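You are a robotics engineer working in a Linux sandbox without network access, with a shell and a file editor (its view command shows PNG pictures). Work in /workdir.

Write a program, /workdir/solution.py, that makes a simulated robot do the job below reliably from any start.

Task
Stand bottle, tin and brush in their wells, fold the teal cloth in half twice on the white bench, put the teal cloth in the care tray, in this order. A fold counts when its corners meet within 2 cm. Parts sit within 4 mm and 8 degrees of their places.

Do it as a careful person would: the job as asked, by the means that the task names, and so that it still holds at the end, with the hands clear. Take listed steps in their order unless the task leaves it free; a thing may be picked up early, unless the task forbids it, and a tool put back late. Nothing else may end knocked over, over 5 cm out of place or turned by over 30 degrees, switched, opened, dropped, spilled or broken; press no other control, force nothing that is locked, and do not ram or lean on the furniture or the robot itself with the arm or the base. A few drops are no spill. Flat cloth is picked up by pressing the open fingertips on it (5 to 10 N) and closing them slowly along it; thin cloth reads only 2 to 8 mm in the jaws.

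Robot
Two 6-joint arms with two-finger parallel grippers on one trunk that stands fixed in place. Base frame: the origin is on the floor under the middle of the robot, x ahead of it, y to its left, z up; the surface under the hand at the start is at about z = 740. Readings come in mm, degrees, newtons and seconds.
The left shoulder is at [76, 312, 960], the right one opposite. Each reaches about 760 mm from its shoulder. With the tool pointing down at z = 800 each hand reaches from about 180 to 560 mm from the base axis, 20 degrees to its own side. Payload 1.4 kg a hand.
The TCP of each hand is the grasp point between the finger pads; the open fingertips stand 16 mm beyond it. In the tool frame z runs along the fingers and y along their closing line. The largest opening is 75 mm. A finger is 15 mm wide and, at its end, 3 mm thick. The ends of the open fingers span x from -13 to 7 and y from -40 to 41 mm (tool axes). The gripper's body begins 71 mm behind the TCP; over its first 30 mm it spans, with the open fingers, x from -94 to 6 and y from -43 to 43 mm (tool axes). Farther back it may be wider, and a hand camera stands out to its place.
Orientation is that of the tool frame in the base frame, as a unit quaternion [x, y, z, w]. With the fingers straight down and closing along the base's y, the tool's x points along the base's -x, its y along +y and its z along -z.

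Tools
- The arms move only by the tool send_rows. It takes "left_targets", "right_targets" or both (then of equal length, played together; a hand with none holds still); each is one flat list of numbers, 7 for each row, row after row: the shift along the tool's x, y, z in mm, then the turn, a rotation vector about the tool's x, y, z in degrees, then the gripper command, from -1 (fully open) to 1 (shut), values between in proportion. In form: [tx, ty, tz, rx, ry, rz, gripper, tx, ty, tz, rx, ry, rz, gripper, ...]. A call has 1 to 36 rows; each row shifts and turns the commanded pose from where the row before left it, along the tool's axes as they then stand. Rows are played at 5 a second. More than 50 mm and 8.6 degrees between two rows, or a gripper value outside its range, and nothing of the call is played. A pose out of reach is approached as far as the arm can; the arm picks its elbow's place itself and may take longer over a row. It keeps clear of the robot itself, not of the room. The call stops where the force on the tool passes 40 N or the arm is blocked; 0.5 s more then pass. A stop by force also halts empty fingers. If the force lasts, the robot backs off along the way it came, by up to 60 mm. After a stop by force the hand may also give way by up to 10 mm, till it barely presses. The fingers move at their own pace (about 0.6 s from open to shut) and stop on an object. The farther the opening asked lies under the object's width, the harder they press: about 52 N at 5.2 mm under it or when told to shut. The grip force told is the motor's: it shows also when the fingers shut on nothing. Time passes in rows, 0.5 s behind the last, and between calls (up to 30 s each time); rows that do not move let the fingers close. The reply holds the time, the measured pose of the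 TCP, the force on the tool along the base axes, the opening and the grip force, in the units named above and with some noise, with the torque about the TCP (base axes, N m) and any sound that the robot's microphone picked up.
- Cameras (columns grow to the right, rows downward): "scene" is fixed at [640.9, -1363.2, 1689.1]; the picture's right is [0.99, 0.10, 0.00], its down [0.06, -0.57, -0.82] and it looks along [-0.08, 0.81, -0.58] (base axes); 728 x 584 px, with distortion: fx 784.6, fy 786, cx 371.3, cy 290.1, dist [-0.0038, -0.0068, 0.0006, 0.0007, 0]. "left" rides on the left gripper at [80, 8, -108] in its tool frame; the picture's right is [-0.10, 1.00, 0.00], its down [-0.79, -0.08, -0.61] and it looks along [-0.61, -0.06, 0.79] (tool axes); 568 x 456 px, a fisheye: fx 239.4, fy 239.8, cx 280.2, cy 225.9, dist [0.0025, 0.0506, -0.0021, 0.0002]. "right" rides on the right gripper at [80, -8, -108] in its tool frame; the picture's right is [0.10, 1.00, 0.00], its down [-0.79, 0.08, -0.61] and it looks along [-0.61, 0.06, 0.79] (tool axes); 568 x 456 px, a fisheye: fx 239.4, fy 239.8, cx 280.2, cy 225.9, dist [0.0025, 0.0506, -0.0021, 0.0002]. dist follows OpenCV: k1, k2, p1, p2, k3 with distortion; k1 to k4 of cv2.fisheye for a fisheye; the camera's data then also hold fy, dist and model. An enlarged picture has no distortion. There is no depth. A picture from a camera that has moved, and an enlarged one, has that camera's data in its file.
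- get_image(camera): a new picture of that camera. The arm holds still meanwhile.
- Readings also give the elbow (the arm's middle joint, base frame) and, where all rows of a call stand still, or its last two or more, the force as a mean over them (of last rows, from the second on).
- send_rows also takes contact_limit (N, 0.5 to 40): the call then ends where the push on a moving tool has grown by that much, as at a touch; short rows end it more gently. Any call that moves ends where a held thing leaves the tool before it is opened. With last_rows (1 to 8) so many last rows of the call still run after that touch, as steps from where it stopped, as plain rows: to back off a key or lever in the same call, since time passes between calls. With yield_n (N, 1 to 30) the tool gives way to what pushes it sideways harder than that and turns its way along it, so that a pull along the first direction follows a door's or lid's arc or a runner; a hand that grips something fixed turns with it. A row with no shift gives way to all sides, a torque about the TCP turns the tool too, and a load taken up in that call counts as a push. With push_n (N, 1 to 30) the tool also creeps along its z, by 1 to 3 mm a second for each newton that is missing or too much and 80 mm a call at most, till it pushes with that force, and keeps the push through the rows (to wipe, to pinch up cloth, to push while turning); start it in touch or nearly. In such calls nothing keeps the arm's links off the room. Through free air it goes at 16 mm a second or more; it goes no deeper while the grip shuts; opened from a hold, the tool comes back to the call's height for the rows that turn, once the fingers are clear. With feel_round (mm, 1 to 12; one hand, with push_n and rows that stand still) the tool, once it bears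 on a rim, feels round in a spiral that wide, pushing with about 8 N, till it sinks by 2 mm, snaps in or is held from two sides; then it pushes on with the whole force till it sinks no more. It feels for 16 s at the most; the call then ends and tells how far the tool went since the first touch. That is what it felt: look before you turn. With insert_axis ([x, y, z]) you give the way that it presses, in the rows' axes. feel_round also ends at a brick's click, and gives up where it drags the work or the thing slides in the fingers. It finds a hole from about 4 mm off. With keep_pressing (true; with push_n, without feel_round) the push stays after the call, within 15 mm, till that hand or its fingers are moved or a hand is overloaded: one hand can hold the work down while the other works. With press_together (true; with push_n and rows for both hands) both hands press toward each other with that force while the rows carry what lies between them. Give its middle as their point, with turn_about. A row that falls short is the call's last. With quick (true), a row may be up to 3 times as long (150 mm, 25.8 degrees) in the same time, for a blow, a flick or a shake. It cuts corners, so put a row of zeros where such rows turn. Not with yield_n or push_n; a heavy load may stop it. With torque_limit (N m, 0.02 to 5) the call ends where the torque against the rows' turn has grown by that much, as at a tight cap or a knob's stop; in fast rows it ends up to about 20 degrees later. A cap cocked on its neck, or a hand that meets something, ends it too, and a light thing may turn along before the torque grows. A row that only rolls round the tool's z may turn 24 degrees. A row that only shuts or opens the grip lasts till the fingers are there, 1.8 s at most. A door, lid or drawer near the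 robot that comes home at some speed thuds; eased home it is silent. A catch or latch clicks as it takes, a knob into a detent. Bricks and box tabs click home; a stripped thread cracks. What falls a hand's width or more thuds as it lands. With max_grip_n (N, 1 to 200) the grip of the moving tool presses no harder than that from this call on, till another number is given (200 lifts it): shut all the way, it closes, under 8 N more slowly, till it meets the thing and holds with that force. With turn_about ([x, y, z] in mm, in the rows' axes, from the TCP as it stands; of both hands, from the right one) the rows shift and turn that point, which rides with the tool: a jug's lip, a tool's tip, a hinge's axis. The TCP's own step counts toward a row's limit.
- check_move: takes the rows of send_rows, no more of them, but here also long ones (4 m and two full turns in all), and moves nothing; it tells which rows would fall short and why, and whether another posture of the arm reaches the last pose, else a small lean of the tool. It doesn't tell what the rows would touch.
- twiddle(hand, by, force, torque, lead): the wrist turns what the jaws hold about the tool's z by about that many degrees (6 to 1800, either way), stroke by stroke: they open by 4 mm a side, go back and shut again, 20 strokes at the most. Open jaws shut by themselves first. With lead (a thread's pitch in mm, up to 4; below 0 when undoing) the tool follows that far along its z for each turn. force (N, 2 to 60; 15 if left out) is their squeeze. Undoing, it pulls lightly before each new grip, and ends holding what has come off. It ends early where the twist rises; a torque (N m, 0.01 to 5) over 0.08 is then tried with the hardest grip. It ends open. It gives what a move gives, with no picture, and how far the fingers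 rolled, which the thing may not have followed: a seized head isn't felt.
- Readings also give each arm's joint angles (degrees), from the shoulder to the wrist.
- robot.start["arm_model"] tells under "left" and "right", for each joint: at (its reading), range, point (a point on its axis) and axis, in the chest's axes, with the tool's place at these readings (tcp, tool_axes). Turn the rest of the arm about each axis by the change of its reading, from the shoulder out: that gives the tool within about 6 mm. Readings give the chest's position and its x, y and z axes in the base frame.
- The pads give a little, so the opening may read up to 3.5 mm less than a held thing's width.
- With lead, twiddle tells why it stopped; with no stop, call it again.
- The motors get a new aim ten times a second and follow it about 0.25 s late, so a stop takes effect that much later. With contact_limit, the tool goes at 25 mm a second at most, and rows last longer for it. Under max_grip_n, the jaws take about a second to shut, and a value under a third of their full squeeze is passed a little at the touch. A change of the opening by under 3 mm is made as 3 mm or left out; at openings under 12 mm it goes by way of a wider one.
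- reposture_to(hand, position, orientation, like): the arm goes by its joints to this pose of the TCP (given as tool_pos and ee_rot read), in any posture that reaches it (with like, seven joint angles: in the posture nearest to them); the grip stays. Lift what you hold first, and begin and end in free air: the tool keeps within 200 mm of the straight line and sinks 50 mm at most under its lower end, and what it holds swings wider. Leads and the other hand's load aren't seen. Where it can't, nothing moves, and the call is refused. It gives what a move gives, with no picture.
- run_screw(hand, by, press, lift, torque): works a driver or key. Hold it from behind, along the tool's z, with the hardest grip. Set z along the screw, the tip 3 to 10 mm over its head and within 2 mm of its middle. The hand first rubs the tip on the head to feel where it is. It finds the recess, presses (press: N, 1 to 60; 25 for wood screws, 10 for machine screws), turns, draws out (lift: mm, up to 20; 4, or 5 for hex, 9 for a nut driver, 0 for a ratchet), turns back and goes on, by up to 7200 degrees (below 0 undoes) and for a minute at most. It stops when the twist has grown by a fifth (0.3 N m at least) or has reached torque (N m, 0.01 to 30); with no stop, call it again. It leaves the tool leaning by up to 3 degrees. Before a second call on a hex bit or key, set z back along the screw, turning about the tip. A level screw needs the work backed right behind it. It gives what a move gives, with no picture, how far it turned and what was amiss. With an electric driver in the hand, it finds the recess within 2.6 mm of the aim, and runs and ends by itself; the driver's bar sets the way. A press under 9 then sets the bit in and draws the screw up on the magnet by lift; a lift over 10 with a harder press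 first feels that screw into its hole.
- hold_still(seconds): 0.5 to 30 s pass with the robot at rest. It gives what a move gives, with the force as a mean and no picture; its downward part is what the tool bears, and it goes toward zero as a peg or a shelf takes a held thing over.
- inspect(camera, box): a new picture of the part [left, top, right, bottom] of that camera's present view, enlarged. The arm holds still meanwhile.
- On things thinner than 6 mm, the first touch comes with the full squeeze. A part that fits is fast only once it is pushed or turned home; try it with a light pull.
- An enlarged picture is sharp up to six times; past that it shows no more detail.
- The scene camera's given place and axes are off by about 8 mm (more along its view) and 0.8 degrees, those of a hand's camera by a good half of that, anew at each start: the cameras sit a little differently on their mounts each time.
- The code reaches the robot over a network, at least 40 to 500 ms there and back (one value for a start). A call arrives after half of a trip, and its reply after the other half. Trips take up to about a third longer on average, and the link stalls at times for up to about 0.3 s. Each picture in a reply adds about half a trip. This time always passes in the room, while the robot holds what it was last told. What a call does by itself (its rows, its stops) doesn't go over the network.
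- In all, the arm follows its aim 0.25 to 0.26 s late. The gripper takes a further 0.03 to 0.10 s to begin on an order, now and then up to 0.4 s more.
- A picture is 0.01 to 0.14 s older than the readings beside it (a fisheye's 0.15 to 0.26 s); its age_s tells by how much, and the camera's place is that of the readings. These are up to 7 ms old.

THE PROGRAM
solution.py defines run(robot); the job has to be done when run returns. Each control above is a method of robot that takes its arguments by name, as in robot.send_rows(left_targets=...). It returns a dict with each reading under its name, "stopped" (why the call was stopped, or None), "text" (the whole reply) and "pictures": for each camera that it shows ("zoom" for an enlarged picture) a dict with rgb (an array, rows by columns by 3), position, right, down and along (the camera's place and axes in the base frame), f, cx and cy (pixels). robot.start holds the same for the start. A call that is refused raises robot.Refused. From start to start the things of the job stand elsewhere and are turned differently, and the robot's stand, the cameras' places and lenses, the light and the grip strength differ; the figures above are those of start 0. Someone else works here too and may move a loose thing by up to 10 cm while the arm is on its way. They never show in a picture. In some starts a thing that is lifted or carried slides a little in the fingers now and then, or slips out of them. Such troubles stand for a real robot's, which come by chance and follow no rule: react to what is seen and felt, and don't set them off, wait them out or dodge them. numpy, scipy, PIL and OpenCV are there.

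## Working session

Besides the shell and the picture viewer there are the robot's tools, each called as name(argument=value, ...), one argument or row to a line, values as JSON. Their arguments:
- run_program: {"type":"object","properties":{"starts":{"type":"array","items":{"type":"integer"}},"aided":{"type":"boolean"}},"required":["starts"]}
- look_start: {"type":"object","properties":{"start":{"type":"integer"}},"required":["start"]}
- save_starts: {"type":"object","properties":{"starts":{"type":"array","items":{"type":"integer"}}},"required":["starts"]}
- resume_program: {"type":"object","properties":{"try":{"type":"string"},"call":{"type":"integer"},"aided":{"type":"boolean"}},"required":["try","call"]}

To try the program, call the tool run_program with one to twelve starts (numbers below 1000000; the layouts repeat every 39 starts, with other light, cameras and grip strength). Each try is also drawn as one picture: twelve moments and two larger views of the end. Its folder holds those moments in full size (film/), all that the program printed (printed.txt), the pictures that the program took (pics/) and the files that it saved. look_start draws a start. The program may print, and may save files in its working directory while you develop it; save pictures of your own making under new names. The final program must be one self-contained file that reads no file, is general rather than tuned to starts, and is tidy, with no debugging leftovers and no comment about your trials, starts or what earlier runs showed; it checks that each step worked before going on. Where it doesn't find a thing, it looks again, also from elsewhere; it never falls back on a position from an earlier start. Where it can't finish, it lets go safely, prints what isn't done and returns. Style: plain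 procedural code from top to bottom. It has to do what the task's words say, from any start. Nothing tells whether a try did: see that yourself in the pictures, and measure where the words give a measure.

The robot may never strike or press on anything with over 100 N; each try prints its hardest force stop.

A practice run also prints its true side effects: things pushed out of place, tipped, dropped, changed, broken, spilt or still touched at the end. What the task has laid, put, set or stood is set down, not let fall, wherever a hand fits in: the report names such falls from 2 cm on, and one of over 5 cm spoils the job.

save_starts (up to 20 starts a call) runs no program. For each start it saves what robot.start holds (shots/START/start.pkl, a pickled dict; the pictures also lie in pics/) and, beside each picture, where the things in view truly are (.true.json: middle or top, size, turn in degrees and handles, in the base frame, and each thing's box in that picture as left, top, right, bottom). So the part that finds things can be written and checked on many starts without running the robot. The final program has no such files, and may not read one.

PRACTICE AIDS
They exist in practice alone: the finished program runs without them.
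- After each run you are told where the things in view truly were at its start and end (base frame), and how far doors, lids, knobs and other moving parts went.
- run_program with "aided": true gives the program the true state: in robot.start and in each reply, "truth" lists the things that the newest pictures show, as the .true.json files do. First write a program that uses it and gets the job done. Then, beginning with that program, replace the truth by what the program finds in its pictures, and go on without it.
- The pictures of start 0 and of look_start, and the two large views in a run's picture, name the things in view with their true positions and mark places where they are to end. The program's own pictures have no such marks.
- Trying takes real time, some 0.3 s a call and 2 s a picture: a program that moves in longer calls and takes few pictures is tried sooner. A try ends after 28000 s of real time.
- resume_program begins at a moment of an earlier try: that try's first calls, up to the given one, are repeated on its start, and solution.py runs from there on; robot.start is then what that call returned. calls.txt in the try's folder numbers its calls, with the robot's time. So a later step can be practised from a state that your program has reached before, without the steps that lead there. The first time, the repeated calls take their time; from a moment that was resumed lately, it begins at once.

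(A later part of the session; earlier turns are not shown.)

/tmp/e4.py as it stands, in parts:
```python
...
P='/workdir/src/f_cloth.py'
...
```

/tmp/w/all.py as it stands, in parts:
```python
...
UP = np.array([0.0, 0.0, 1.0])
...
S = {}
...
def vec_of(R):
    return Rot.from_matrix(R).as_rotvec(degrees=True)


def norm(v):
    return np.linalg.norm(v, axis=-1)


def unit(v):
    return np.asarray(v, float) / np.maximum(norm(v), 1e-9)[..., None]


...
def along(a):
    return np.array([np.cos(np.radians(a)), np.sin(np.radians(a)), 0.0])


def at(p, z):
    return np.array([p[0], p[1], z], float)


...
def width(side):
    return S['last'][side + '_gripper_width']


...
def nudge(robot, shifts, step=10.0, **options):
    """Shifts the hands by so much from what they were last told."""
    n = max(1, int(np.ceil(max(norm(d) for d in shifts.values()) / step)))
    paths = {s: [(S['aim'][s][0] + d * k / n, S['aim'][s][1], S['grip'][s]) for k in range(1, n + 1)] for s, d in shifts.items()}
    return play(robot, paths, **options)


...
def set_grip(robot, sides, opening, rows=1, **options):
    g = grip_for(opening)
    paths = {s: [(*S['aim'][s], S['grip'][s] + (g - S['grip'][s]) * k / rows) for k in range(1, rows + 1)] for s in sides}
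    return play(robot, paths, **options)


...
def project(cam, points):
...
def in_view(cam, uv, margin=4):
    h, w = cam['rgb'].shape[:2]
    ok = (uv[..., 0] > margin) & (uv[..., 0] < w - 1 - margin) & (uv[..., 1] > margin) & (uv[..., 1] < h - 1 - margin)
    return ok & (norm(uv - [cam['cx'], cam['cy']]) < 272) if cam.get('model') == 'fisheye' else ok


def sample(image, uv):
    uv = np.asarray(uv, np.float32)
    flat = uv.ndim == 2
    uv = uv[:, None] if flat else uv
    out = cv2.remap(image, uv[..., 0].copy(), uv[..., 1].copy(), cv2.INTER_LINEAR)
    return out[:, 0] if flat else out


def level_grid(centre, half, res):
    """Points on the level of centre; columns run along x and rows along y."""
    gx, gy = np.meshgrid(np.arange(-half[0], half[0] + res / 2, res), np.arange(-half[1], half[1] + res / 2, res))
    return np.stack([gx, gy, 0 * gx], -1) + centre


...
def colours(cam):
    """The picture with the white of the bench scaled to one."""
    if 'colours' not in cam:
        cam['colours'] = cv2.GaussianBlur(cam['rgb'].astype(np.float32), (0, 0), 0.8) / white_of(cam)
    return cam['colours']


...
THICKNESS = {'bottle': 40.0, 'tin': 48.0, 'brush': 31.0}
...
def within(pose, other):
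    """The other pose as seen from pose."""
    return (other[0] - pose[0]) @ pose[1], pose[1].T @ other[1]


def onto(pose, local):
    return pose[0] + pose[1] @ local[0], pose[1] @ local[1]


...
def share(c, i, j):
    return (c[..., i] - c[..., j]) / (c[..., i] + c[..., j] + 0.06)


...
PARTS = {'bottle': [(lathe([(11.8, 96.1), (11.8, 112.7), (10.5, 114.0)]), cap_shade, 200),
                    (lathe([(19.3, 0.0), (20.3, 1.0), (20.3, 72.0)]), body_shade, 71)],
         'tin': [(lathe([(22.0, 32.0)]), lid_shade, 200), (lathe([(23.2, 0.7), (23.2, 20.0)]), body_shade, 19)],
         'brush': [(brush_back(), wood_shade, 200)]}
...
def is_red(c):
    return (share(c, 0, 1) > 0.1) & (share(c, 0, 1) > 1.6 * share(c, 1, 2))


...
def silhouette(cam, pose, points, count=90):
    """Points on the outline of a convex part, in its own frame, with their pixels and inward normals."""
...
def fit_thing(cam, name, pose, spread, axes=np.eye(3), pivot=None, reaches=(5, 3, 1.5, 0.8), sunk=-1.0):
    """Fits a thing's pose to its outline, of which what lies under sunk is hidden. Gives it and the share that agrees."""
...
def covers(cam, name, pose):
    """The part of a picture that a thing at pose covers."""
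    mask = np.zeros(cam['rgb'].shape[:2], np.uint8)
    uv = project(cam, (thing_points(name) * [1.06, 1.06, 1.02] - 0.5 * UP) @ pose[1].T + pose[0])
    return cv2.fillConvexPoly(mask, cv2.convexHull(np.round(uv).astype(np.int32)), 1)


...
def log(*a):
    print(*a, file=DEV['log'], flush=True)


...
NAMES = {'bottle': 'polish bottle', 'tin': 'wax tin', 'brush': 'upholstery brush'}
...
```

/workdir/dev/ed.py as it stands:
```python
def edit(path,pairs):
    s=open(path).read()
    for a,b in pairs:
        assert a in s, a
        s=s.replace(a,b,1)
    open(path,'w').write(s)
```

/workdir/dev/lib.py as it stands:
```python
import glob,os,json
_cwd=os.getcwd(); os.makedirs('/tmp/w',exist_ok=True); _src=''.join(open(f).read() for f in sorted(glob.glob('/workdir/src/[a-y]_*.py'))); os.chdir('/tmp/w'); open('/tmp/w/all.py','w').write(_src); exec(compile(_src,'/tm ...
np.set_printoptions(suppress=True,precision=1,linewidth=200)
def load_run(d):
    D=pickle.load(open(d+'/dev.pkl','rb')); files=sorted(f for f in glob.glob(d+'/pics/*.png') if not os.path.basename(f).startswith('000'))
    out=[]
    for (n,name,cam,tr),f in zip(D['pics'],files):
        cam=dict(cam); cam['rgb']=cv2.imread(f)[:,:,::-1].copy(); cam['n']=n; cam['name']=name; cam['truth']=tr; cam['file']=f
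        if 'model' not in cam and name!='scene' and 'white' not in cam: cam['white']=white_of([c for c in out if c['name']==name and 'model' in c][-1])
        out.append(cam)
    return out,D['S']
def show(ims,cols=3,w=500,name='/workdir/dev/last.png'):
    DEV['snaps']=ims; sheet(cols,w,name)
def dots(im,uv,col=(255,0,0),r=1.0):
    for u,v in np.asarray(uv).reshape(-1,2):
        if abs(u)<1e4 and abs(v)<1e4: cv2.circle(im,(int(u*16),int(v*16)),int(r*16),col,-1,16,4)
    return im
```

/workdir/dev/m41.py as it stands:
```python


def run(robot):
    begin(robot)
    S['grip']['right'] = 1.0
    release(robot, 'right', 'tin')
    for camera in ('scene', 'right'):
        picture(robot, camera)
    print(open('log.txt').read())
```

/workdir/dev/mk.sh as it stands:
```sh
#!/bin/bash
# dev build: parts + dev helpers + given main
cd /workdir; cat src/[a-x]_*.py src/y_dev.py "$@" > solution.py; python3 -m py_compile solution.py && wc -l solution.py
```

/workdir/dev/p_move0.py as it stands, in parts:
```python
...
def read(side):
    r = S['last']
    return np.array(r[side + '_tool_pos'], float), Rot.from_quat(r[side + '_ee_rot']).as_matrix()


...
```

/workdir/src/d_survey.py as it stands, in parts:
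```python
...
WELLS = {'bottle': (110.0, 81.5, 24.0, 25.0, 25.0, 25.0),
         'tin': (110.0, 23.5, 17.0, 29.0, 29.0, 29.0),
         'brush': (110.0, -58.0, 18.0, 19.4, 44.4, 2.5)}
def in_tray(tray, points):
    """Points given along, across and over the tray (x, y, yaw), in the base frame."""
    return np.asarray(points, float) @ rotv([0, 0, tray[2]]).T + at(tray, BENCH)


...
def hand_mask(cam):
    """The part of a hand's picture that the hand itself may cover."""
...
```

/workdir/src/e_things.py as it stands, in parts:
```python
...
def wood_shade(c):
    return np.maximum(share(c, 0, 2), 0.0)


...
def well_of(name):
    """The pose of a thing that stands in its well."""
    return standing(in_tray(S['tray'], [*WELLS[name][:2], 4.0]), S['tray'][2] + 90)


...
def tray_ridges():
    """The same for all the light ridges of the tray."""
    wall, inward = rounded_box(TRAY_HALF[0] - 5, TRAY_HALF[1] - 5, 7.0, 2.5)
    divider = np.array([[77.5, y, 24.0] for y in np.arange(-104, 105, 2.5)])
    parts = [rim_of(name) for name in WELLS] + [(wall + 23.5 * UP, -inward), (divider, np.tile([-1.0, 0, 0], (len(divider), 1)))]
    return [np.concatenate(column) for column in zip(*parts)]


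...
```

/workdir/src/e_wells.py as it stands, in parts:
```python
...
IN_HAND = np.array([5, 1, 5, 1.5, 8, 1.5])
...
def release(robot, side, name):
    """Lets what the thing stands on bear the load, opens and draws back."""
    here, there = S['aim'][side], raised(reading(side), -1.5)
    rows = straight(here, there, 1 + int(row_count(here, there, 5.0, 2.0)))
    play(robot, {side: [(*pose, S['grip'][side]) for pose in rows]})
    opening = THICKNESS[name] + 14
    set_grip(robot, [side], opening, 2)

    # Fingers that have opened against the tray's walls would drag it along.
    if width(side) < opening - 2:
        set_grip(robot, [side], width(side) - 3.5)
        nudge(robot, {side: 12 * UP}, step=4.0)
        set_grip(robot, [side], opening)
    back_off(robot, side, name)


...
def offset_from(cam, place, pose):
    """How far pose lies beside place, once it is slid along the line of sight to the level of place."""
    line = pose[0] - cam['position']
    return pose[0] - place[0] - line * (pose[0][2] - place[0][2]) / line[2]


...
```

resume_program(
  try="083_start2003",
  call=151,
  aided=true,
)

```text
start 2003: the program ran to its end; ended at 176 s after 8 calls; force stops 0; side effects: none; picture: runs/086_start2003/film.png
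truly, at the start (base frame, mm): polish bottle middle [334.0, 268.0, 797.0], turned 72.0 degrees; wax tin middle [545.0, 179.0, 756.0], turned -86.0 degrees; upholstery brush middle [483.0, 282.0, 758.0], turned -94.0 degrees; teal cloth middle [472.0, -52.0, 741.0], its own corners [[301.0, 130.0, 741.0], [293.0, -213.0, 741.0], [635.0, -227.0, 741.0], [642.0, 116.0, 741.0]], 100% lying open; white bench top [545.0, -65.0, 740.0], turned -90.0 degrees; care tray top [361.0, -375.0, 744.0], turned -90.0 degrees; care tray middle [395.0, -375.0, 752.0], turned -90.0 degrees
truly, at the end (base frame, mm): polish bottle middle [501.0, -299.0, 801.0], turned -2.0 degrees; wax tin middle [503.0, -358.0, 760.0], turned -47.0 degrees; upholstery brush middle [483.0, 282.0, 758.0], turned -94.0 degrees; teal cloth middle [472.0, -52.0, 741.0], its own corners [[301.0, 130.0, 741.0], [293.0, -213.0, 741.0], [635.0, -227.0, 741.0], [642.0, 116.0, 741.0]], 100% lying open; white bench top [545.0, -65.0, 740.0], turned -90.0 degrees; care tray top [360.0, -387.0, 744.0], turned -88.0 degrees; care tray middle [394.0, -385.0, 752.0], turned -88.0 degrees; notebook middle [765.0, -485.0, 746.0], turned -10.0 degrees
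  #1 t160.8 r n1 p[ 498.4 -366.9  772.9] d[ 0.3 -0.1  1.1] dR[-0.  -0.1 -0.1] F[ 3.1 -1.9  2.2] w46.2 g52.1  
  #2 t166.6 r n2 p[ 501.  -366.9  774.1] d[ 2.9 -0.1  2.3] dR[-0.  -0.9  0.2] F[ 2.2 -1.9  2.5] w55.7 g0.0  
  #3 t167.6 r n1 p[ 499.8 -366.9  773. ] d[ 1.7 -0.1  1.2] dR[-0.  -0.6 -0.1] F[ 0.  -0.3  1. ] w50.7 g0.2  
  #4 t168.7 r n3 p[ 498.2 -365.9  776.3] d[ 0.1  0.9 -7.5] dR[ 0.1 -0.3 -0. ] F[ 1.4 -0.5 -1.7] w50.7 g0.1  
  #5 t174.3 r n1 p[ 499.8 -366.5  776.6] d[ 1.7  0.3 -7.2] dR[ 0.  -0.6 -0. ] F[ 0.7 -1.1 -1.7] w57.1 g0.1  
  #6 t175.7 r n4 p[ 491.4 -395.6  806.1] d[-1.3  1.8 -2.4] dR[-0.1  0.5 -0.1] F[ 1.3 -0.7 -1.9] w61.6 g0.0  
  #7 picture scene 
  #8 picture right
```

```bash
cd /workdir && python3 - <<'EOF'
import sys,re
sys.path.insert(0,'dev'); from ed import edit
edit('src/e_wells.py',[
("""    opening = THICKNESS[name] + 14
    set_grip(robot, [side], opening, 2)

    # Fingers that have opened against the tray's walls would drag it along.
    if width(side) < opening - 2:
        set_grip(robot, [side], width(side) - 3.5)
        nudge(robot, {side: 12 * UP}, step=4.0)
        set_grip(robot, [side], opening)
""","""
    # Fingers that open against the tray's walls would drag it along, so they rise till they open freely.
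    for _ in range(3):
        set_grip(robot, [side], THICKNESS[name] + 14, 2)
        if width(side) > THICKNESS[name] + 12:
            break
        set_grip(robot, [side], width(side) - 3)
        nudge(robot, {side: 16 * UP}, step=4.0)
"""),
])
EOF
dev/mk.sh dev/m41.py
cat > dev/a71.py <<'EOF'
exec(open('/workdir/dev/lib.py').read())
import sys,re
R=[]
for d in sorted(sum([glob.glob(f'/workdir/runs/{r}_start*') for r in sys.argv[1:]],[])):
    D=pickle.load(open(d+'/dev.pkl','rb')); last={}; P=D['pics']
    for n,name,cam,tr in P: last.update(tr)
    if 'brush' not in D['S']['seated']: continue
    L=open(d+'/log.txt').read().split('\n'); ag=[float(re.findall(r'\[([\d.]+)\]',l)[0]) for l in L if 'FIT well brush' in l]
    W=[i for i,p in enumerate(P) if p[2].get('tag',[0,0])[:2]==('well','brush')]
    for i,a in zip(W,ag):
        tr=P[i][3]; 
        if NAMES['brush'] not in tr: continue
        t=tr[NAMES['brush']]
        if t['centre'][2]>780: above=P[i][2]['tag'][2]; continue
        tw=np.array(tr.get('care tray',last['care tray'])['centre'])+[*WELLS['brush'][:2],0]
        h=P[i-1][2]['tag'][2]; w=P[i][2]['tag'][2]
        true=np.array(t['centre'])-18*h[1][:,2]-tw
        lift=lambda w:(w[0]+np.abs(h[1][2,:2])@[36,13]*UP,w[1])
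        o1=offset_from(P[i][2],lift(w),h); o2=offset_from(P[i][2],lift(above),h)
        R.append([int(d.split('start')[1]),a,*true[:2],*(o1-true)[:2],*(o2-true)[:2],P[i][0]])
R=np.array(R); R=R[np.argsort(R[:,1])]
print('start agree | true | err now | err above')
for r in R: print('%5d %.2f | %4.1f %4.1f | %4.1f %4.1f | %4.1f %4.1f  #%d'%tuple(r))
for lo,hi in((0,.4),(.4,.5),(.5,.6),(.6,1.1)):
    k=(R[:,1]>=lo)&(R[:,1]<hi); print(lo,hi,k.sum(),R[k,4:8].mean(0),R[k,4:8].std(0))
EOF
python3 dev/a71.py 072 081 082 084
```

```text
2429 solution.py
start agree | true | err now | err above
   39 0.00 |  1.8 -3.8 | -1.3  1.8 |  0.5  1.2  #253
 1003 0.24 |  1.1 -2.7 | -3.8  0.9 |  0.5 -0.2  #277
 1055 0.24 |  2.4 -2.5 |  0.2  1.1 |  0.1 -0.0  #256
 1097 0.28 |  0.8  0.9 |  0.3 -4.9 | -0.4 -3.3  #274
 1055 0.30 |  2.4 -2.6 | -0.2  1.1 | -0.6  1.1  #261
 1044 0.32 |  1.1 -3.5 | -0.8  1.8 |  0.4  0.4  #307
 1055 0.32 |  3.2 -3.6 | -0.4  1.4 | -0.5  0.2  #251
   39 0.32 |  2.2 -3.9 | -2.0  1.4 | -0.3  2.3  #263
   39 0.36 |  0.8 -2.8 | -3.3  2.0 | -0.2 -0.4  #253
   46 0.36 |  2.2 -0.1 | -1.0  3.4 |  0.5 -0.3  #264
 1003 0.36 |  0.1 -1.8 |  0.5  1.7 |  0.3  0.7  #282
 1089 0.37 |  1.8 -1.5 |  0.2  3.9 | -0.1  0.7  #282
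 1055 0.38 |  1.1 -3.6 |  0.1 -1.6 |  0.4 -0.0  #263
   41 0.38 |  3.1 -2.4 |  0.0 -1.6 |  0.2 -0.6  #255
 1097 0.40 |  1.9 -3.1 |  2.2  4.4 |  2.2  2.3  #257
   46 0.40 |  1.8 -2.4 |  0.7 -1.0 |  0.5  0.4  #255
   39 0.41 |  2.0 -3.8 |  0.4  6.4 |  0.4  1.9  #258
   41 0.42 |  2.5 -1.2 |  0.2  1.5 | -0.6  0.0  #261
   41 0.42 |  3.1 -1.3 | -0.0 -1.8 |  0.1 -0.2  #251
 1003 0.44 |  1.3 -3.1 |  0.3  2.4 |  0.7  0.0  #251
   41 0.44 |  3.3 -1.3 | -0.9  1.1 | -1.0 -0.1  #256
   42 0.46 |  0.2  0.2 |  1.0  3.7 |  1.3  0.0  #252
 1086 0.46 |  2.9  0.3 |  0.2 -0.0 |  0.0 -0.2  #254
   67 0.48 |  2.1 -1.0 | -0.2  1.9 | -0.3 -0.3  #257
 1041 0.48 | -0.8 -0.9 |  0.4  0.7 |  0.3  1.8  #256
   59 0.50 |  0.2 -3.6 |  0.0  1.5 |  0.1 -0.3  #255
 2010 0.50 |  0.9 -4.7 |  0.7 -1.1 |  0.2  1.7  #223
   46 0.52 |  1.0 -0.3 | -0.2  4.0 |  1.5  0.8  #259
 1044 0.52 | -1.0 -1.9 |  0.1  1.1 | -0.4  3.6  #287
   44 0.52 |  2.9 -1.4 |  0.7  4.1 |  1.2  0.8  #255
   44 0.52 |  3.1 -1.4 |  0.9  5.1 |  0.1  0.1  #260
   45 0.54 | -0.2 -2.8 |  0.3 -1.6 |  0.2 -0.1  #247
   76 0.54 | -0.1 -1.0 |  0.3  0.9 | -0.1  4.1  #255
   44 0.54 |  3.3 -1.4 | -0.1  4.1 | -0.8  0.2  #265
 1044 0.54 | -1.0 -0.9 |  0.4  0.3 |  0.1  1.7  #292
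 1033 0.54 | -0.2  0.1 |  0.2  3.1 |  0.3 -0.5  #253
   44 0.58 |  1.7 -0.8 |  0.7  0.1 |  0.9  0.0  #257
 1116 0.58 | -0.2 -2.0 | -0.5  2.7 | -0.8  1.0  #274
   40 0.60 | -0.9 -1.8 |  0.4  0.4 |  0.5  2.2  #272
 2010 0.60 |  1.0 -3.9 |  0.0  2.3 | -0.3  1.9  #228
 2003 0.62 | -1.0 -3.0 |  0.4  0.8 |  1.3  3.0  #225
 2003 0.62 | -1.0 -3.0 |  0.5  0.8 |  0.8  2.3  #220
   40 0.62 | -0.9 -1.8 |  0.4  0.3 |  0.4  1.5  #269
 1088 0.64 |  0.1 -1.1 |  0.4  2.0 |  0.5 -0.4  #253
   59 0.68 |  0.1 -1.1 |  0.2 -1.5 |  0.0  0.9  #263
   42 0.70 | -0.4 -1.0 |  0.6 -1.0 |  0.5 -2.2  #257
   42 0.70 | -0.5 -1.1 |  0.6  3.0 |  0.5 -1.2  #262
   82 0.70 |  0.0 -1.0 | -0.1 -0.3 |  0.1 -1.5  #273
 2003 0.70 | -1.0 -2.0 |  0.6  0.7 |  1.6  3.3  #230
 1086 0.70 | -0.1 -0.3 |  0.6 -0.5 |  1.2  1.0  #254
   42 0.72 | -0.4 -1.1 |  0.6  3.7 |  0.5 -1.1  #252
   46 0.73 |  0.0 -0.3 |  0.4  0.7 |  1.6  2.4  #254
 1009 0.78 | -0.0  0.3 | -0.2 -0.6 | -0.3 -1.2  #254
   76 0.78 |  1.0 -2.9 |  0.5  0.8 |  0.4  3.5  #250
   59 0.78 | -0.8 -2.1 |  0.4 -1.6 |  0.4 -1.8  #255
   59 0.80 | -0.8 -2.1 |  0.5 -1.5 |  0.4 -0.1  #258
   82 0.82 | -1.9  2.0 |  0.6 -0.4 |  0.7 -1.1  #264
   42 0.82 | -1.9  0.1 |  0.8 -0.4 |  1.0 -0.8  #257
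 1041 0.82 |  2.2 -1.7 |  0.6  1.3 |  0.7  1.8  #251
   82 0.84 | -1.0  1.0 | -0.0  0.2 | -0.1 -1.3  #269
 1088 0.86 |  0.1  1.0 | -0.1 -0.5 | -0.5 -1.1  #253
 1044 0.92 |  1.9 -1.9 | -0.2 -0.3 | -0.7  0.4  #282
0 0.4 14 [-0.8  0.9  0.1  0.1] [1.3 2.2 0.4 1.2]
0.4 0.5 11 [0.4 1.8 0.3 0.5] [0.7 2.3 0.8 0.9]
0.5 0.6 13 [0.3 1.9 0.2 1. ] [0.4 2.1 0.7 1.4]
0.6 1.1 24 [0.4 0.4 0.5 0.4] [0.3 1.3 0.6 1.8]
```

resume_program(
  try="083_start2003",
  call=151,
  aided=true,
)

```text
start 2003: the program ran to its end; ended at 171 s after 8 calls; force stops 0; side effects: none; picture: runs/087_start2003/film.png
truly, at the start (base frame, mm): polish bottle middle [334.0, 268.0, 797.0], turned 72.0 degrees; wax tin middle [545.0, 179.0, 756.0], turned -86.0 degrees; upholstery brush middle [483.0, 282.0, 758.0], turned -94.0 degrees; teal cloth middle [472.0, -52.0, 741.0], its own corners [[301.0, 130.0, 741.0], [293.0, -213.0, 741.0], [635.0, -227.0, 741.0], [642.0, 116.0, 741.0]], 100% lying open; white bench top [545.0, -65.0, 740.0], turned -90.0 degrees; care tray top [361.0, -375.0, 744.0], turned -90.0 degrees; care tray middle [395.0, -375.0, 752.0], turned -90.0 degrees
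truly, at the end (base frame, mm): polish bottle middle [505.0, -293.0, 801.0], turned -5.0 degrees; wax tin middle [504.0, -352.0, 760.0], turned -49.0 degrees; upholstery brush middle [483.0, 282.0, 758.0], turned -94.0 degrees; teal cloth middle [472.0, -52.0, 741.0], its own corners [[301.0, 130.0, 741.0], [293.0, -213.0, 741.0], [635.0, -227.0, 741.0], [642.0, 116.0, 741.0]], 100% lying open; white bench top [545.0, -65.0, 740.0], turned -90.0 degrees; care tray top [361.0, -375.0, 744.0], turned -90.0 degrees; care tray middle [395.0, -375.0, 752.0], turned -90.0 degrees; notebook middle [765.0, -485.0, 746.0], turned -10.0 degrees
  #1 t160.8 r n1 p[ 498.4 -366.9  772.9] d[ 0.3 -0.1  1.1] dR[-0.  -0.1 -0.1] F[ 3.1 -1.9  2.2] w46.2 g52.1  
  #2 t166.6 r n2 p[ 501.  -366.9  774.1] d[ 2.9 -0.1  2.3] dR[-0.  -0.9  0.2] F[ 2.2 -1.9  2.5] w55.7 g0.0  
  #3 t167.6 r n1 p[ 500.1 -366.8  773.2] d[2.  0.  1.4] dR[-0.1 -0.7  0.1] F[ 0.6 -0.6  0.7] w51.8 g0.2  
  #4 t168.9 r n4 p[ 497.7 -366.   781.7] d[-0.4  0.8 -6.1] dR[ 0.1 -0.4 -0.1] F[ 1.1  0.  -0.1] w51.8 g0.0  
  #5 t169.9 r n2 p[ 498.1 -366.5  782.3] d[ 0.   0.3 -5.5] dR[-0.2 -0.2  0. ] F[ 0.7 -0.3 -0.2] w61.6 g0.0  
  #6 t171.3 r n4 p[ 490.7 -395.5  810.4] d[-0.6  1.8 -4. ] dR[ 0.2  0.3 -0.1] F[-2.1  2.5 -1.6] w61.6 g0.0  
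  #7 picture scene 
  #8 picture right
```

```bash
cd /workdir && cat > dev/a72.py <<'EOF'
import sys,re,glob,numpy as np
vecs=lambda s:[np.array(a.replace(',',' ').split(),float) for a in re.findall(r'\[([-\d. ,]+)\]',s)]
for d in sorted(sum([glob.glob(f'/workdir/runs/{r}_start*') for r in sys.argv[1:]],[])):
    L=open(d+'/log.txt').read().split('\n')
    k=[i for i,l in enumerate(L) if l.startswith('PLAN brush right')]
    if not k: continue
    out=[]
    for l in L[k[-1]:]:
        if 'FIT held brush' in l:
            v=vecs(l); out.append('%.2f %4.1f %4.1f %4.1f°'%(v[0][1],v[3][0],v[3][2],v[4][1]))
    print(d.split('/')[-1].ljust(14),' | '.join(out[:3]))
EOF
python3 dev/a72.py 081 082 084
cat > dev/a73.py <<'EOF'
exec(open('/workdir/dev/lib.py').read())
import sys
ims=[]
for run in sys.argv[1:]:
    P,S0=load_run('/workdir/runs/'+run)
    H=[p for p in P if p.get('tag',[0,0])[:2]==('held','brush') and p['name']=='right'][:3]
    for cam in H:
        local,uv,n=silhouette(cam,cam['tag'][2],PARTS['brush'][0][0])
        ims.append(dots(cam['rgb'].copy(),uv,(0,255,0),1.5))
show(ims,3,420)
EOF
python3 dev/a73.py 084_start2010 081_start1097 082_start1055
```

```text
081_start1003  1.00 -1.7  1.6  0.1° | 0.80 -0.2  4.6  2.8° | 1.00  1.5 -2.6 -3.3°
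081_start1009  1.00 -1.3  0.1 -0.0° | 0.98 -2.6  2.1  1.0° | 0.89  1.2 -1.5 -0.8°
081_start1033  0.91 -1.1 -0.3  0.4° | 0.98 -1.8  1.9  0.9° | 0.91  0.6 -0.3 -0.4°
081_start1041  1.00 -0.8  0.6 -0.1° | 0.92 -1.8  0.6  0.4° | 0.96 -0.6  0.3  0.9°
081_start1044  0.96  0.4  0.2  0.1° | 0.84  0.5  4.4 -4.8° | 1.00 -2.2 -3.7  4.8°
081_start1055  0.98 -0.4  1.5  0.5° | 0.86  0.1  5.3 -4.5° | 1.00 -2.2 -3.5  5.0°
081_start1086  1.00  0.3  0.5 -0.4° | 0.84  1.3  2.4 -0.4° | 0.98  0.7 -0.3 -1.2°
081_start1088  1.00 -2.0  0.0 -0.0° | 1.00 -0.9  1.6  0.7° | 0.95  0.0  0.6  0.1°
081_start1089  1.00  0.1  0.7  0.2° | 0.82 -0.8  1.8 -0.1° | 0.94  0.0 -0.3  0.4°
081_start1097  1.00 -0.6  0.8  0.2° | 0.82  0.9  2.8 -3.8° | 1.00 -1.7 -1.9  4.2°
081_start1116  0.98 -1.2  3.1  0.1° | 0.93 -1.6  0.6  0.4° | 0.88 -0.7  1.4  0.5°
081_start44    1.00 -0.6  0.3  0.2° | 0.84 -1.5  2.4  0.7° | 1.00 -1.2 -0.0  0.5°
082_start1003  1.00 -0.0  1.0 -0.1° | 0.80  0.6  3.8  1.1° | 0.98  1.1 -2.1 -1.9°
082_start1044  0.94 -1.1  1.0  0.2° | 1.00  0.2 -3.2 -1.1° | 1.00  0.2  1.4  0.3°
082_start1055  1.00 -0.6  0.3  0.2° | 0.84  0.1  5.4 -4.0° | 1.00 -2.2 -2.7  5.0°
082_start1086  1.00  2.2 -0.6 -0.8° | 0.79  1.8  1.7 -1.6° | 0.98 -0.2  0.3  0.2°
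082_start1088  1.00 -0.8  0.2  0.1° | 1.00 -0.3  1.0  0.6° | 0.96 -1.2  1.2  0.3°
082_start1097  1.00 -1.3  1.0  0.2° | 0.84  0.3  3.4 -4.0° | 0.72  1.9  2.4 -4.1°
082_start39    1.00  0.2  0.1  0.2° | 0.83  0.3  4.5 -3.6° | 0.98 -2.0 -2.5  4.5°
082_start41    1.00 -0.1  1.6  0.3° | 0.84 -0.5  4.5 -3.1° | 1.00 -1.3 -2.2  4.0°
082_start42    1.00  0.1 -0.6  0.2° | 0.93  1.5  0.8 -1.3° | 0.93  0.0  0.8  0.5°
082_start44    1.00 -0.6  2.0  0.2° | 0.80 -0.1  2.9 -1.4° | 1.00  0.4 -1.0  1.9°
082_start46    0.96 -1.1  1.5 -0.0° | 0.86  0.5  2.7 -3.3° | 0.98 -2.0 -1.1  3.9°
082_start59    1.00  1.5  3.7 -0.2° | 0.84  0.1  3.1 -1.8° | 0.98 -1.0 -0.9  3.0°
084_start2003  1.00  1.1  0.8 -0.4° | 1.00  1.9  1.3 -0.9° | 1.00  0.5 -0.3 -0.3°
084_start2010  0.98 -0.8  0.7  0.3° | 0.79 -1.5  3.9  3.2° | 1.00  2.6 -1.6 -4.5°
```

View /workdir/dev/last.png

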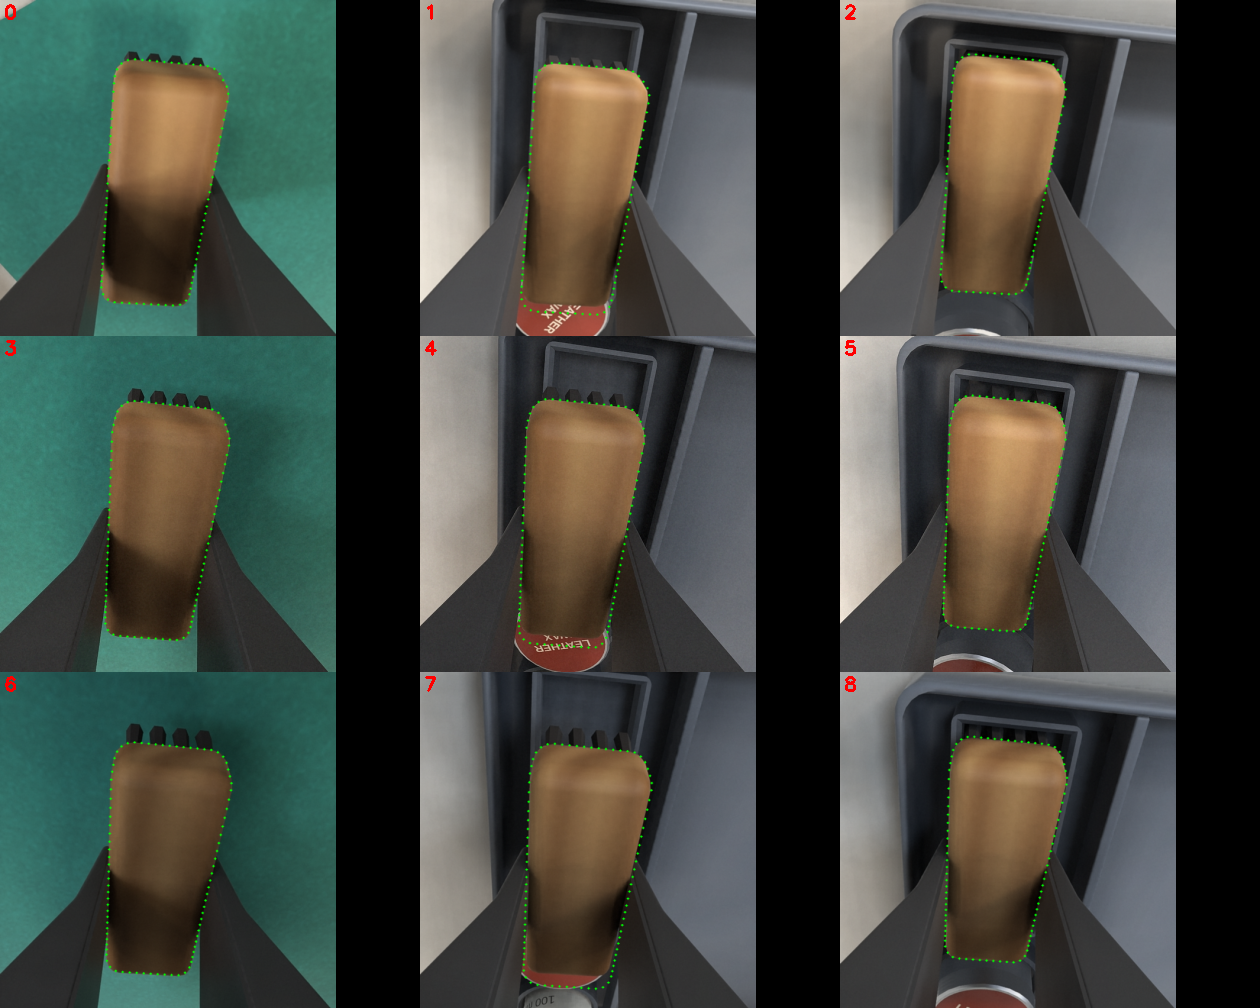

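```bash
cd /workdir && cat > dev/a74.py <<'EOF'
exec(open('/workdir/dev/lib.py').read())
import sys
from multiprocessing import Pool
def old(c): return np.maximum(share(c,0,2),0.0)
def new(c): return np.maximum(share(c,0,2)-2*np.maximum(share(c,0,1)-1.3*share(c,1,2),0.0)*(share(c,0,1)>0),0.0)
def new2(c): return np.maximum(np.minimum(share(c,0,2),3*share(c,1,2)-share(c,0,1)),0.0)
def one(d):
    P,S0=load_run(d)
    H=[p for p in P if p.get('tag',[0,0])[:2]==('held','brush') and p['name']=='right']
    if len(H)<3: return ''
    held=within(H[0]['hand'],H[0]['tag'][2]); s=d.split('/')[-1].ljust(14)
    c=colours(H[1]); m=cv2.erode(covers(H[0],'brush',H[0]['tag'][2]),np.ones((81,81)))>0; w=colours(H[0])[m]; red=is_red(c)&(share(c,0,1)>.25)
    s+='wood %.2f %.2f lid %.2f %.2f'%(np.median(share(w,0,1)),np.median(share(w,1,2)),np.median(share(c[red],0,1)) if red.any() else 0,np.median(share(c[red],1,2)) if red.any() else 0)
    for f in (old,new,new2):
        PARTS['brush']=[(PARTS['brush'][0][0],f,200)]; h=held; out=[]
        for cam in H[:3]:
            hand=cam['hand']; pose,a=fit_thing(cam,'brush',onto(hand,h),IN_HAND,hand[1],hand[0]+8*hand[1][:,2]); ch=within(h,within(hand,pose)); h=within(hand,pose); out.append((a,ch[0][2],vec_of(ch[1])[1]))
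        s+=' | %.2f %.2f %4.1f %4.1f %.2f %4.1f'%(out[0][0],*out[1],out[2][0],out[2][2])
    return s
with Pool(8) as p:
    for s in p.map(one,sorted(sum([glob.glob(f'/workdir/runs/{r}_start*') for r in sys.argv[1:]],[]))): print(s)
EOF
python3 dev/a74.py 081 082 084 2>&1 | tail -30
```

```text
081_start1003 wood 0.13 0.17 lid 0.34 0.08 | 1.00 0.80  4.6  2.7 1.00 -3.3 | 1.00 1.00  2.2 -1.4 1.00  0.9 | 1.00 1.00  1.9 -1.2 1.00  1.0
081_start1009 wood 0.14 0.20 lid 0.28 0.13 | 1.00 0.98  2.1  0.8 0.89 -0.8 | 1.00 1.00  1.8  0.7 0.85  0.0 | 1.00 1.00  1.4  0.4 0.96 -0.2
081_start1033 wood 0.13 0.18 lid 0.26 0.06 | 0.93 0.98  1.9  0.9 0.91 -0.4 | 0.93 0.98  1.9  0.8 0.97 -0.3 | 0.93 0.98  1.7  0.7 0.88 -0.4
081_start1041 wood 0.13 0.18 lid 0.00 0.00 | 1.00 0.92  0.6  0.4 0.96  0.9 | 1.00 0.96  0.4  0.3 0.98  0.8 | 1.00 0.94  0.2  0.2 0.98  0.6
081_start1044 wood 0.14 0.18 lid 0.34 0.08 | 0.96 0.86  4.4 -4.8 1.00  4.7 | 1.00 1.00  1.2  0.9 1.00 -1.0 | 1.00 0.98  1.0  0.9 1.00 -1.2
081_start1055 wood 0.13 0.17 lid 0.35 0.08 | 0.98 0.86  5.3 -4.5 1.00  5.0 | 0.98 1.00  2.5  1.2 1.00 -0.7 | 0.98 0.98  2.3  1.2 0.98 -0.9
081_start1086 wood 0.15 0.19 lid 0.34 0.09 | 1.00 0.84  2.4 -0.4 0.98 -1.3 | 1.00 0.96  1.6 -1.5 1.00  0.2 | 1.00 0.98  1.2 -1.4 1.00  0.3
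081_start1088 wood 0.11 0.16 lid 0.00 0.00 | 1.00 1.00  1.6  0.7 0.95  0.1 | 1.00 1.00  1.5  0.6 0.95  0.1 | 1.00 1.00  1.3  0.6 0.93  0.2
081_start1089 wood 0.12 0.17 lid 0.33 0.06 | 1.00 0.81  1.9 -0.4 0.94  0.7 | 1.00 1.00  0.9  1.1 0.96 -1.0 | 1.00 1.00  0.6  1.0 0.94 -1.2
081_start1097 wood 0.13 0.17 lid 0.35 0.09 | 1.00 0.82  2.4 -3.9 1.00  4.2 | 1.00 1.00  0.5  0.5 1.00 -0.1 | 1.00 1.00  0.1  0.3 1.00 -0.1
081_start1116 wood 0.13 0.18 lid 0.00 0.00 | 1.00 0.93  0.6  0.3 0.88  0.5 | 1.00 0.97  0.7  0.4 0.93  0.4 | 1.00 0.97  0.4  0.2 0.90  0.6
081_start44   wood 0.13 0.18 lid 0.36 0.09 | 1.00 0.82  2.4  0.7 1.00  0.4 | 1.00 1.00  2.4  0.6 1.00  0.5 | 1.00 1.00  2.0  0.4 1.00  0.5
082_start1003 wood 0.13 0.17 lid 0.33 0.07 | 1.00 0.80  4.1  1.9 0.98 -2.7 | 1.00 1.00  2.2 -1.3 1.00  0.6 | 1.00 1.00  1.9 -1.2 1.00  0.8
082_start1044 wood 0.14 0.18 lid 0.00 0.00 | 0.98 1.00 -3.2 -1.0 1.00  0.3 | 0.98 1.00 -3.4 -1.2 1.00  0.3 | 0.93 1.00 -3.6 -1.5 0.98  0.3
082_start1055 wood 0.13 0.17 lid 0.35 0.09 | 1.00 0.84  5.4 -4.1 1.00  5.0 | 1.00 1.00  2.8  1.4 1.00 -0.6 | 1.00 1.00  2.6  1.5 1.00 -0.9
082_start1086 wood 0.14 0.19 lid 0.34 0.09 | 1.00 0.79  1.8 -1.6 0.98  0.2 | 1.00 1.00  1.6 -1.3 0.98  0.1 | 0.98 1.00  1.3 -1.1 0.94  0.1
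082_start1088 wood 0.11 0.16 lid 0.00 0.00 | 1.00 1.00  1.1  0.6 0.95  0.3 | 1.00 1.00  1.0  0.6 0.98  0.3 | 1.00 1.00  0.8  0.5 0.91  0.4
082_start1097 wood 0.13 0.17 lid 0.35 0.09 | 1.00 0.78  2.1 -1.2 0.77 -4.7 | 1.00 1.00  1.3  0.5 0.98  0.4 | 1.00 1.00  0.9  0.3 0.98  0.3
082_start39   wood 0.13 0.16 lid 0.34 0.07 | 1.00 0.84  2.2  1.5 0.98 -0.6 | 1.00 1.00  2.0  1.3 0.98 -0.6 | 1.00 1.00  1.8  1.2 1.00 -0.7
082_start41   wood 0.13 0.17 lid 0.35 0.08 | 1.00 0.80  4.5 -3.0 1.00  3.9 | 1.00 1.00  2.3  1.1 1.00 -0.5 | 0.98 1.00  2.1  1.2 1.00 -0.7
082_start42   wood 0.13 0.18 lid 0.26 0.11 | 1.00 0.92  0.8 -1.4 0.93  0.5 | 1.00 0.95  0.7 -1.2 0.95  0.5 | 1.00 0.95  0.5 -1.2 0.96  0.9
082_start44   wood 0.13 0.18 lid 0.36 0.09 | 1.00 0.82  2.8 -1.4 1.00  1.9 | 1.00 1.00  1.7  0.6 1.00 -0.2 | 1.00 1.00  1.2  0.3 1.00 -0.1
082_start46   wood 0.14 0.18 lid 0.33 0.08 | 0.96 0.86  2.7 -3.3 0.98  3.9 | 0.96 1.00  0.9  0.1 1.00  0.2 | 0.94 1.00  0.6  0.1 0.98  0.2
082_start59   wood 0.13 0.18 lid 0.35 0.09 | 1.00 0.86  3.1 -1.9 0.98  3.1 | 1.00 1.00  1.7  0.7 0.98  0.4 | 1.00 1.00  1.4  0.7 0.92  0.4
084_start2003 wood 0.12 0.16 lid 0.00 0.00 | 1.00 1.00  1.3 -0.8 1.00 -0.3 | 1.00 1.00  1.1 -0.7 1.00 -0.2 | 1.00 1.00  0.8 -0.6 1.00 -0.1
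084_start2010 wood 0.13 0.17 lid 0.33 0.07 | 0.98 0.81  4.0  3.3 1.00 -4.6 | 0.96 1.00  1.8 -1.0 1.00 -0.1 | 0.96 1.00  1.6 -0.9 0.96  0.3
```

```bash
cd /workdir && python3 - <<'EOF'
import sys,re
sys.path.insert(0,'dev'); from ed import edit
edit('src/e_things.py',[
("    return np.maximum(share(c, 0, 2), 0.0)\n","    redness = np.maximum(share(c, 0, 1) - 1.3 * share(c, 1, 2), 0.0)\n    return np.maximum(share(c, 0, 2) - 2 * redness, 0.0)\n"),
])
EOF
cat > dev/a75.py <<'EOF'
exec(open('/workdir/dev/lib.py').read())
import sys,re
from multiprocessing import Pool
def fit2(cam,name,hidden,guess,span,near_r=62,zs=0.3):
    light = np.log(cv2.GaussianBlur(colours(cam).mean(2), (0, 0), 0.8) + 0.03)
    hidden, well = hidden | hand_mask(cam), well_of(name)
    def shows(uv): return in_view(cam, uv) & (sample(hidden, uv) == 0)
    points, toward = tray_ridges()
    near = (norm(points[:, :2] - WELLS[name][:2]) < near_r) & shows(project(cam, in_tray(S['tray'], points)))
    shifts = level_grid(guess - well[0], (span, span), 0.4).reshape(-1, 1, 3)
    on, off = (project(cam, in_tray(S['tray'], points[near] + d * toward[near]) + shifts) for d in (0.9, -0.9))
    shown = shows(on) & shows(off)
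    rises = np.tanh(3 * (sample(light, on) - sample(light, off))) * shown
    score, shifts = rises.sum(1) / (shown.sum(1) + 0.2 * near.sum()), shifts[:, 0]
    return (well[0]+shifts[np.argmax(score)],well[1]),score.max()
def one(d):
    R=[]
    P,S0=load_run(d); S.update(S0); last={}
    for p in P: last.update(p['truth'])
    if 'brush' not in S['seated']: return R
    W=[i for i,p in enumerate(P) if p.get('tag',[0,0])[:2]==('well','brush')]
    for i in W:
        tr=P[i]['truth']; cam=P[i]
        if NAMES['brush'] not in tr: continue
        t=tr[NAMES['brush']]
        if t['centre'][2]>780: above=cam['tag'][2]; continue
        tw=np.array(tr.get('care tray',last['care tray'])['centre'])+[*WELLS['brush'][:2],0]
        hand=P[i-1]['hand']; h=fit_thing(P[i-1],'brush',P[i-1]['tag'][2],IN_HAND,hand[1],hand[0]+8*hand[1][:,2])[0]
        true=np.array(t['centre'])-18*h[1][:,2]-tw
        lift=np.abs(h[1][2,:2])@[36,13]
        g=at(above[0],h[0][2]-lift)
        o2=offset_from(cam,(above[0]+lift*UP,0),h)
        row=[int(d.split('start')[1]),*true[:2],*(o2-true)[:2],t['centre'][2]-18-lift-744]
        for r in (62,80):
            w,sc=fit2(cam,'brush',covers(cam,'brush',h),g,5,r); row+=[*(h[0]-w[0]-true)[:2],sc]
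        R.append(row)
    return R
with Pool(8) as p: R=np.array(sum(p.map(one,sorted(sum([glob.glob(f'/workdir/runs/{r}_start*') for r in sys.argv[1:]],[]))),[]))
for r in R[np.argsort(np.abs(R[:,7]))][-14:]: print('%5d | %4.1f %4.1f | %4.1f %4.1f gap %4.1f | %4.1f %4.1f %.2f | %4.1f %4.1f %.2f'%tuple(r))
np.set_printoptions(precision=2); print(len(R),R.mean(0)[1:],'\n',R.std(0)[1:])
EOF
python3 dev/a75.py 072 081 082 084
```

```text
   42 | -1.8  0.2 |  1.0 -0.8 gap  0.5 |  0.4  2.4 0.57 |  0.4  2.4 0.57
 1088 |  0.0 -1.0 |  0.5 -0.3 gap  0.9 | -0.1  2.5 0.58 | -0.1  2.5 0.58
   82 | -0.1 -0.9 |  0.1 -1.6 gap  0.9 | -0.5  2.5 0.53 | -0.5  2.5 0.53
   41 |  2.4 -1.2 | -0.6  0.2 gap -0.7 |  0.0  2.5 0.57 |  0.0  2.5 0.58
 1003 |  1.2 -3.1 |  0.7  0.1 gap -0.4 | -1.2  2.5 0.60 | -1.2  2.5 0.61
   46 |  1.7 -2.3 |  0.5  0.6 gap -0.6 | -4.0  2.6 0.52 | -4.0  2.6 0.52
 1086 |  2.9  0.4 |  0.0 -0.0 gap  1.5 | -0.6  2.7 0.67 | -0.6  2.7 0.67
   39 |  2.0 -3.8 |  0.4  2.0 gap  0.0 | -0.9  2.7 0.62 | -0.9  2.7 0.63
 1003 |  1.1 -2.7 |  0.6 -0.2 gap -1.4 | -1.3  2.7 0.63 | -1.3  2.7 0.64
 2010 |  0.9 -4.7 |  0.2  1.7 gap -1.7 |  0.4  2.8 0.63 |  0.4  2.8 0.63
   82 | -0.9  1.1 | -0.1 -1.3 gap  0.8 | -0.3  2.8 0.54 | -0.3  2.8 0.54
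 1116 | -0.2 -1.9 | -0.8  0.9 gap  0.6 | -0.9  2.9 0.62 | -0.9  2.9 0.62
 1089 |  1.8 -1.4 | -0.0  0.8 gap  2.9 | -0.7  3.0 0.65 | -0.7  3.0 0.66
   42 |  0.2  0.2 |  1.3  0.0 gap  1.3 |  0.3  3.4 0.56 |  0.3  3.4 0.56
62 [ 0.77 -1.63  0.29  0.55 -0.17 -0.65  1.97  0.59 -0.66  1.98  0.59] 
 [1.43 1.42 0.64 1.46 0.88 1.01 0.67 0.04 1.01 0.66 0.04]
```

```bash
cd /workdir && python3 - <<'EOF'
s=open('dev/a75.py').read()
s=s.replace("(span, span), 0.4)","(1.2, span), 0.4)")
s=s.replace("""        for r in (62,80):
            w,sc=fit2(cam,'brush',covers(cam,'brush',h),g,5,r); row+=[*(h[0]-w[0]-true)[:2],sc]
""","""        v=unit(h[0]-cam['position']); row+=[v[1]]
        for dz in (-2,0,2):
            w,sc=fit2(cam,'brush',covers(cam,'brush',h),g+dz*UP,6); row+=[*(h[0]-w[0]-true)[:2],sc]
""")
s=s[:s.index('for r in R[np.argsort')]+"""
for r in R[np.argsort(R[:,6])][np.r_[0:14,14:len(R):3]]: print(('%5d | %4.1f %4.1f | %4.1f %4.1f gap %4.1f v %5.2f'+' | %4.1f %4.1f %.2f'*3)%tuple(r))
np.set_printoptions(precision=2)
for k in (R[:,6]<0,R[:,6]>0): print(k.sum(),R[k].mean(0)[7:],R[k].std(0)[7:])
"""
open('dev/a76.py','w').write(s)
EOF
python3 dev/a76.py 072 081 082 084
```

```text
 1041 | -0.7 -0.9 |  0.3  1.8 gap -0.3 v -0.59 | -0.5  2.6 0.49 | -0.9  2.2 0.54 | -0.1  1.0 0.59
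 1041 |  2.2 -1.8 |  0.7  1.7 gap -0.6 v -0.59 |  0.8  2.9 0.52 |  0.4  2.5 0.55 | -0.0  1.7 0.60
   76 | -0.0 -1.0 | -0.1  4.1 gap -0.1 v -0.58 |  0.3  2.5 0.57 | -0.1  1.7 0.60 | -0.1  1.3 0.65
   76 |  1.0 -2.9 |  0.5  3.5 gap -0.1 v -0.58 |  0.5  2.3 0.61 |  0.5  1.5 0.64 |  0.1  0.7 0.67
   40 | -0.9 -1.8 |  0.4  1.5 gap -0.5 v -0.55 |  0.4  1.0 0.58 |  0.0  0.6 0.61 |  0.4  0.2 0.63
   40 | -1.0 -1.8 |  0.5  2.2 gap -0.4 v -0.55 |  0.5  1.3 0.58 |  0.1  0.5 0.60 |  0.1  0.1 0.62
 2003 | -1.0 -2.0 |  1.6  3.3 gap -0.1 v -0.55 |  0.8  2.3 0.55 |  0.4  1.5 0.58 |  0.4  0.7 0.61
 2003 | -1.0 -3.1 |  1.3  3.1 gap -0.1 v -0.54 |  0.5  2.1 0.57 |  0.5  1.3 0.58 |  0.1  0.9 0.62
 2003 | -1.0 -3.1 |  0.8  2.4 gap -0.2 v -0.54 |  0.4  2.0 0.57 |  0.4  1.6 0.58 |  0.4  0.8 0.61
 1044 | -1.0 -2.0 | -0.3  3.6 gap -0.0 v -0.51 |  0.1  1.5 0.54 | -1.1  9.1 0.60 |  0.1  0.3 0.63
 1044 |  2.0 -1.9 | -0.6  0.3 gap  1.8 v -0.51 | -0.7  0.6 0.57 | -0.7  0.2 0.63 | -1.1 -0.6 0.57
 1044 | -1.0 -1.0 |  0.1  1.7 gap -0.0 v -0.51 |  0.1  0.7 0.55 | -0.7  7.5 0.60 |  0.1 -0.5 0.63
   39 |  2.1 -3.8 | -0.3  2.4 gap -0.3 v  0.34 | -0.6  2.8 0.54 | -1.4  2.8 0.64 | -1.4  2.8 0.70
   39 |  2.0 -3.8 |  0.4  2.0 gap  0.0 v  0.34 |  0.1  2.5 0.54 | -0.7  2.9 0.61 | -0.7  2.9 0.68
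   39 |  1.8 -3.8 |  0.5  1.2 gap -0.9 v  0.35 | -0.2  2.1 0.55 | -0.6  2.5 0.58 | -0.6  2.5 0.67
 2010 |  0.9 -4.7 |  0.2  1.7 gap -1.7 v  0.36 |  0.2  2.6 0.62 |  0.6  2.6 0.62 |  0.6  3.0 0.62
   45 | -0.2 -2.6 |  0.0  0.2 gap -1.3 v  0.39 | -0.5  1.9 0.60 | -0.9  1.9 0.64 | -0.5  2.3 0.67
 1003 |  1.1 -2.7 |  0.6 -0.2 gap -1.4 v  0.40 | -0.3  2.1 0.57 | -0.3  2.5 0.59 | -0.7  2.9 0.65
 1089 |  1.8 -1.4 | -0.0  0.8 gap  2.9 v  0.42 | -1.3  2.4 0.63 | -0.9  2.8 0.65 | -0.5  3.2 0.66
 1044 |  1.1 -3.4 |  0.3  0.5 gap -0.9 v  0.46 |  0.2  1.9 0.59 |  0.2  1.9 0.59 | -0.6  2.7 0.59
 1055 |  3.2 -3.6 | -0.5  0.3 gap -0.2 v  0.48 | -0.2  1.7 0.64 | -1.0  2.5 0.65 | -1.4  2.9 0.69
 1086 |  2.9  0.4 |  0.0 -0.0 gap  1.5 v  0.49 | -0.8  2.1 0.60 | -0.8  2.9 0.67 | -0.8  3.3 0.67
   41 |  3.0 -2.4 |  0.2 -0.4 gap -0.7 v  0.51 |  0.1  1.5 0.62 |  0.1  1.9 0.62 | -1.1  2.7 0.68
   41 |  3.1 -1.2 |  0.0 -0.1 gap -0.5 v  0.52 | -0.0  1.3 0.59 | -0.4  1.7 0.59 | -1.2  2.5 0.65
   59 | -0.8 -2.0 |  0.4  0.0 gap -1.0 v  0.53 |  0.3  1.0 0.59 | -0.1  1.8 0.61 | -0.1  2.2 0.63
   46 |  2.2 -0.1 |  0.5 -0.2 gap -0.4 v  0.56 | -0.6  1.2 0.49 | -0.2  2.0 0.49 | -0.2  2.0 0.47
 1009 | -0.1  0.1 | -0.3 -0.9 gap  0.7 v  0.66 | -0.3  1.2 0.55 | -0.3  2.4 0.56 | -0.7  3.6 0.52
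   82 | -0.1 -0.9 |  0.1 -1.6 gap  0.9 v  0.67 | -0.3  1.5 0.54 | -0.3  2.3 0.53 | -0.7  3.5 0.40
   42 | -0.5 -1.1 |  0.5 -1.0 gap  0.5 v  0.68 |  0.1  1.3 0.55 |  0.1  2.5 0.56 |  0.1  3.7 0.46
   42 | -1.8  0.2 |  1.0 -0.8 gap  0.5 v  0.69 |  0.6  1.4 0.58 |  0.2  2.6 0.57 |  0.2  3.8 0.47
12 [ 0.27  1.82  0.56 -0.1   2.52  0.59  0.03  0.56  0.62] [0.44 0.75 0.03 0.57 2.7  0.03 0.39 0.67 0.03]
50 [-0.17  1.64  0.57 -0.35  2.2   0.58 -0.44  2.84  0.58] [0.5  0.48 0.04 0.53 0.42 0.05 0.55 0.6  0.09]
```

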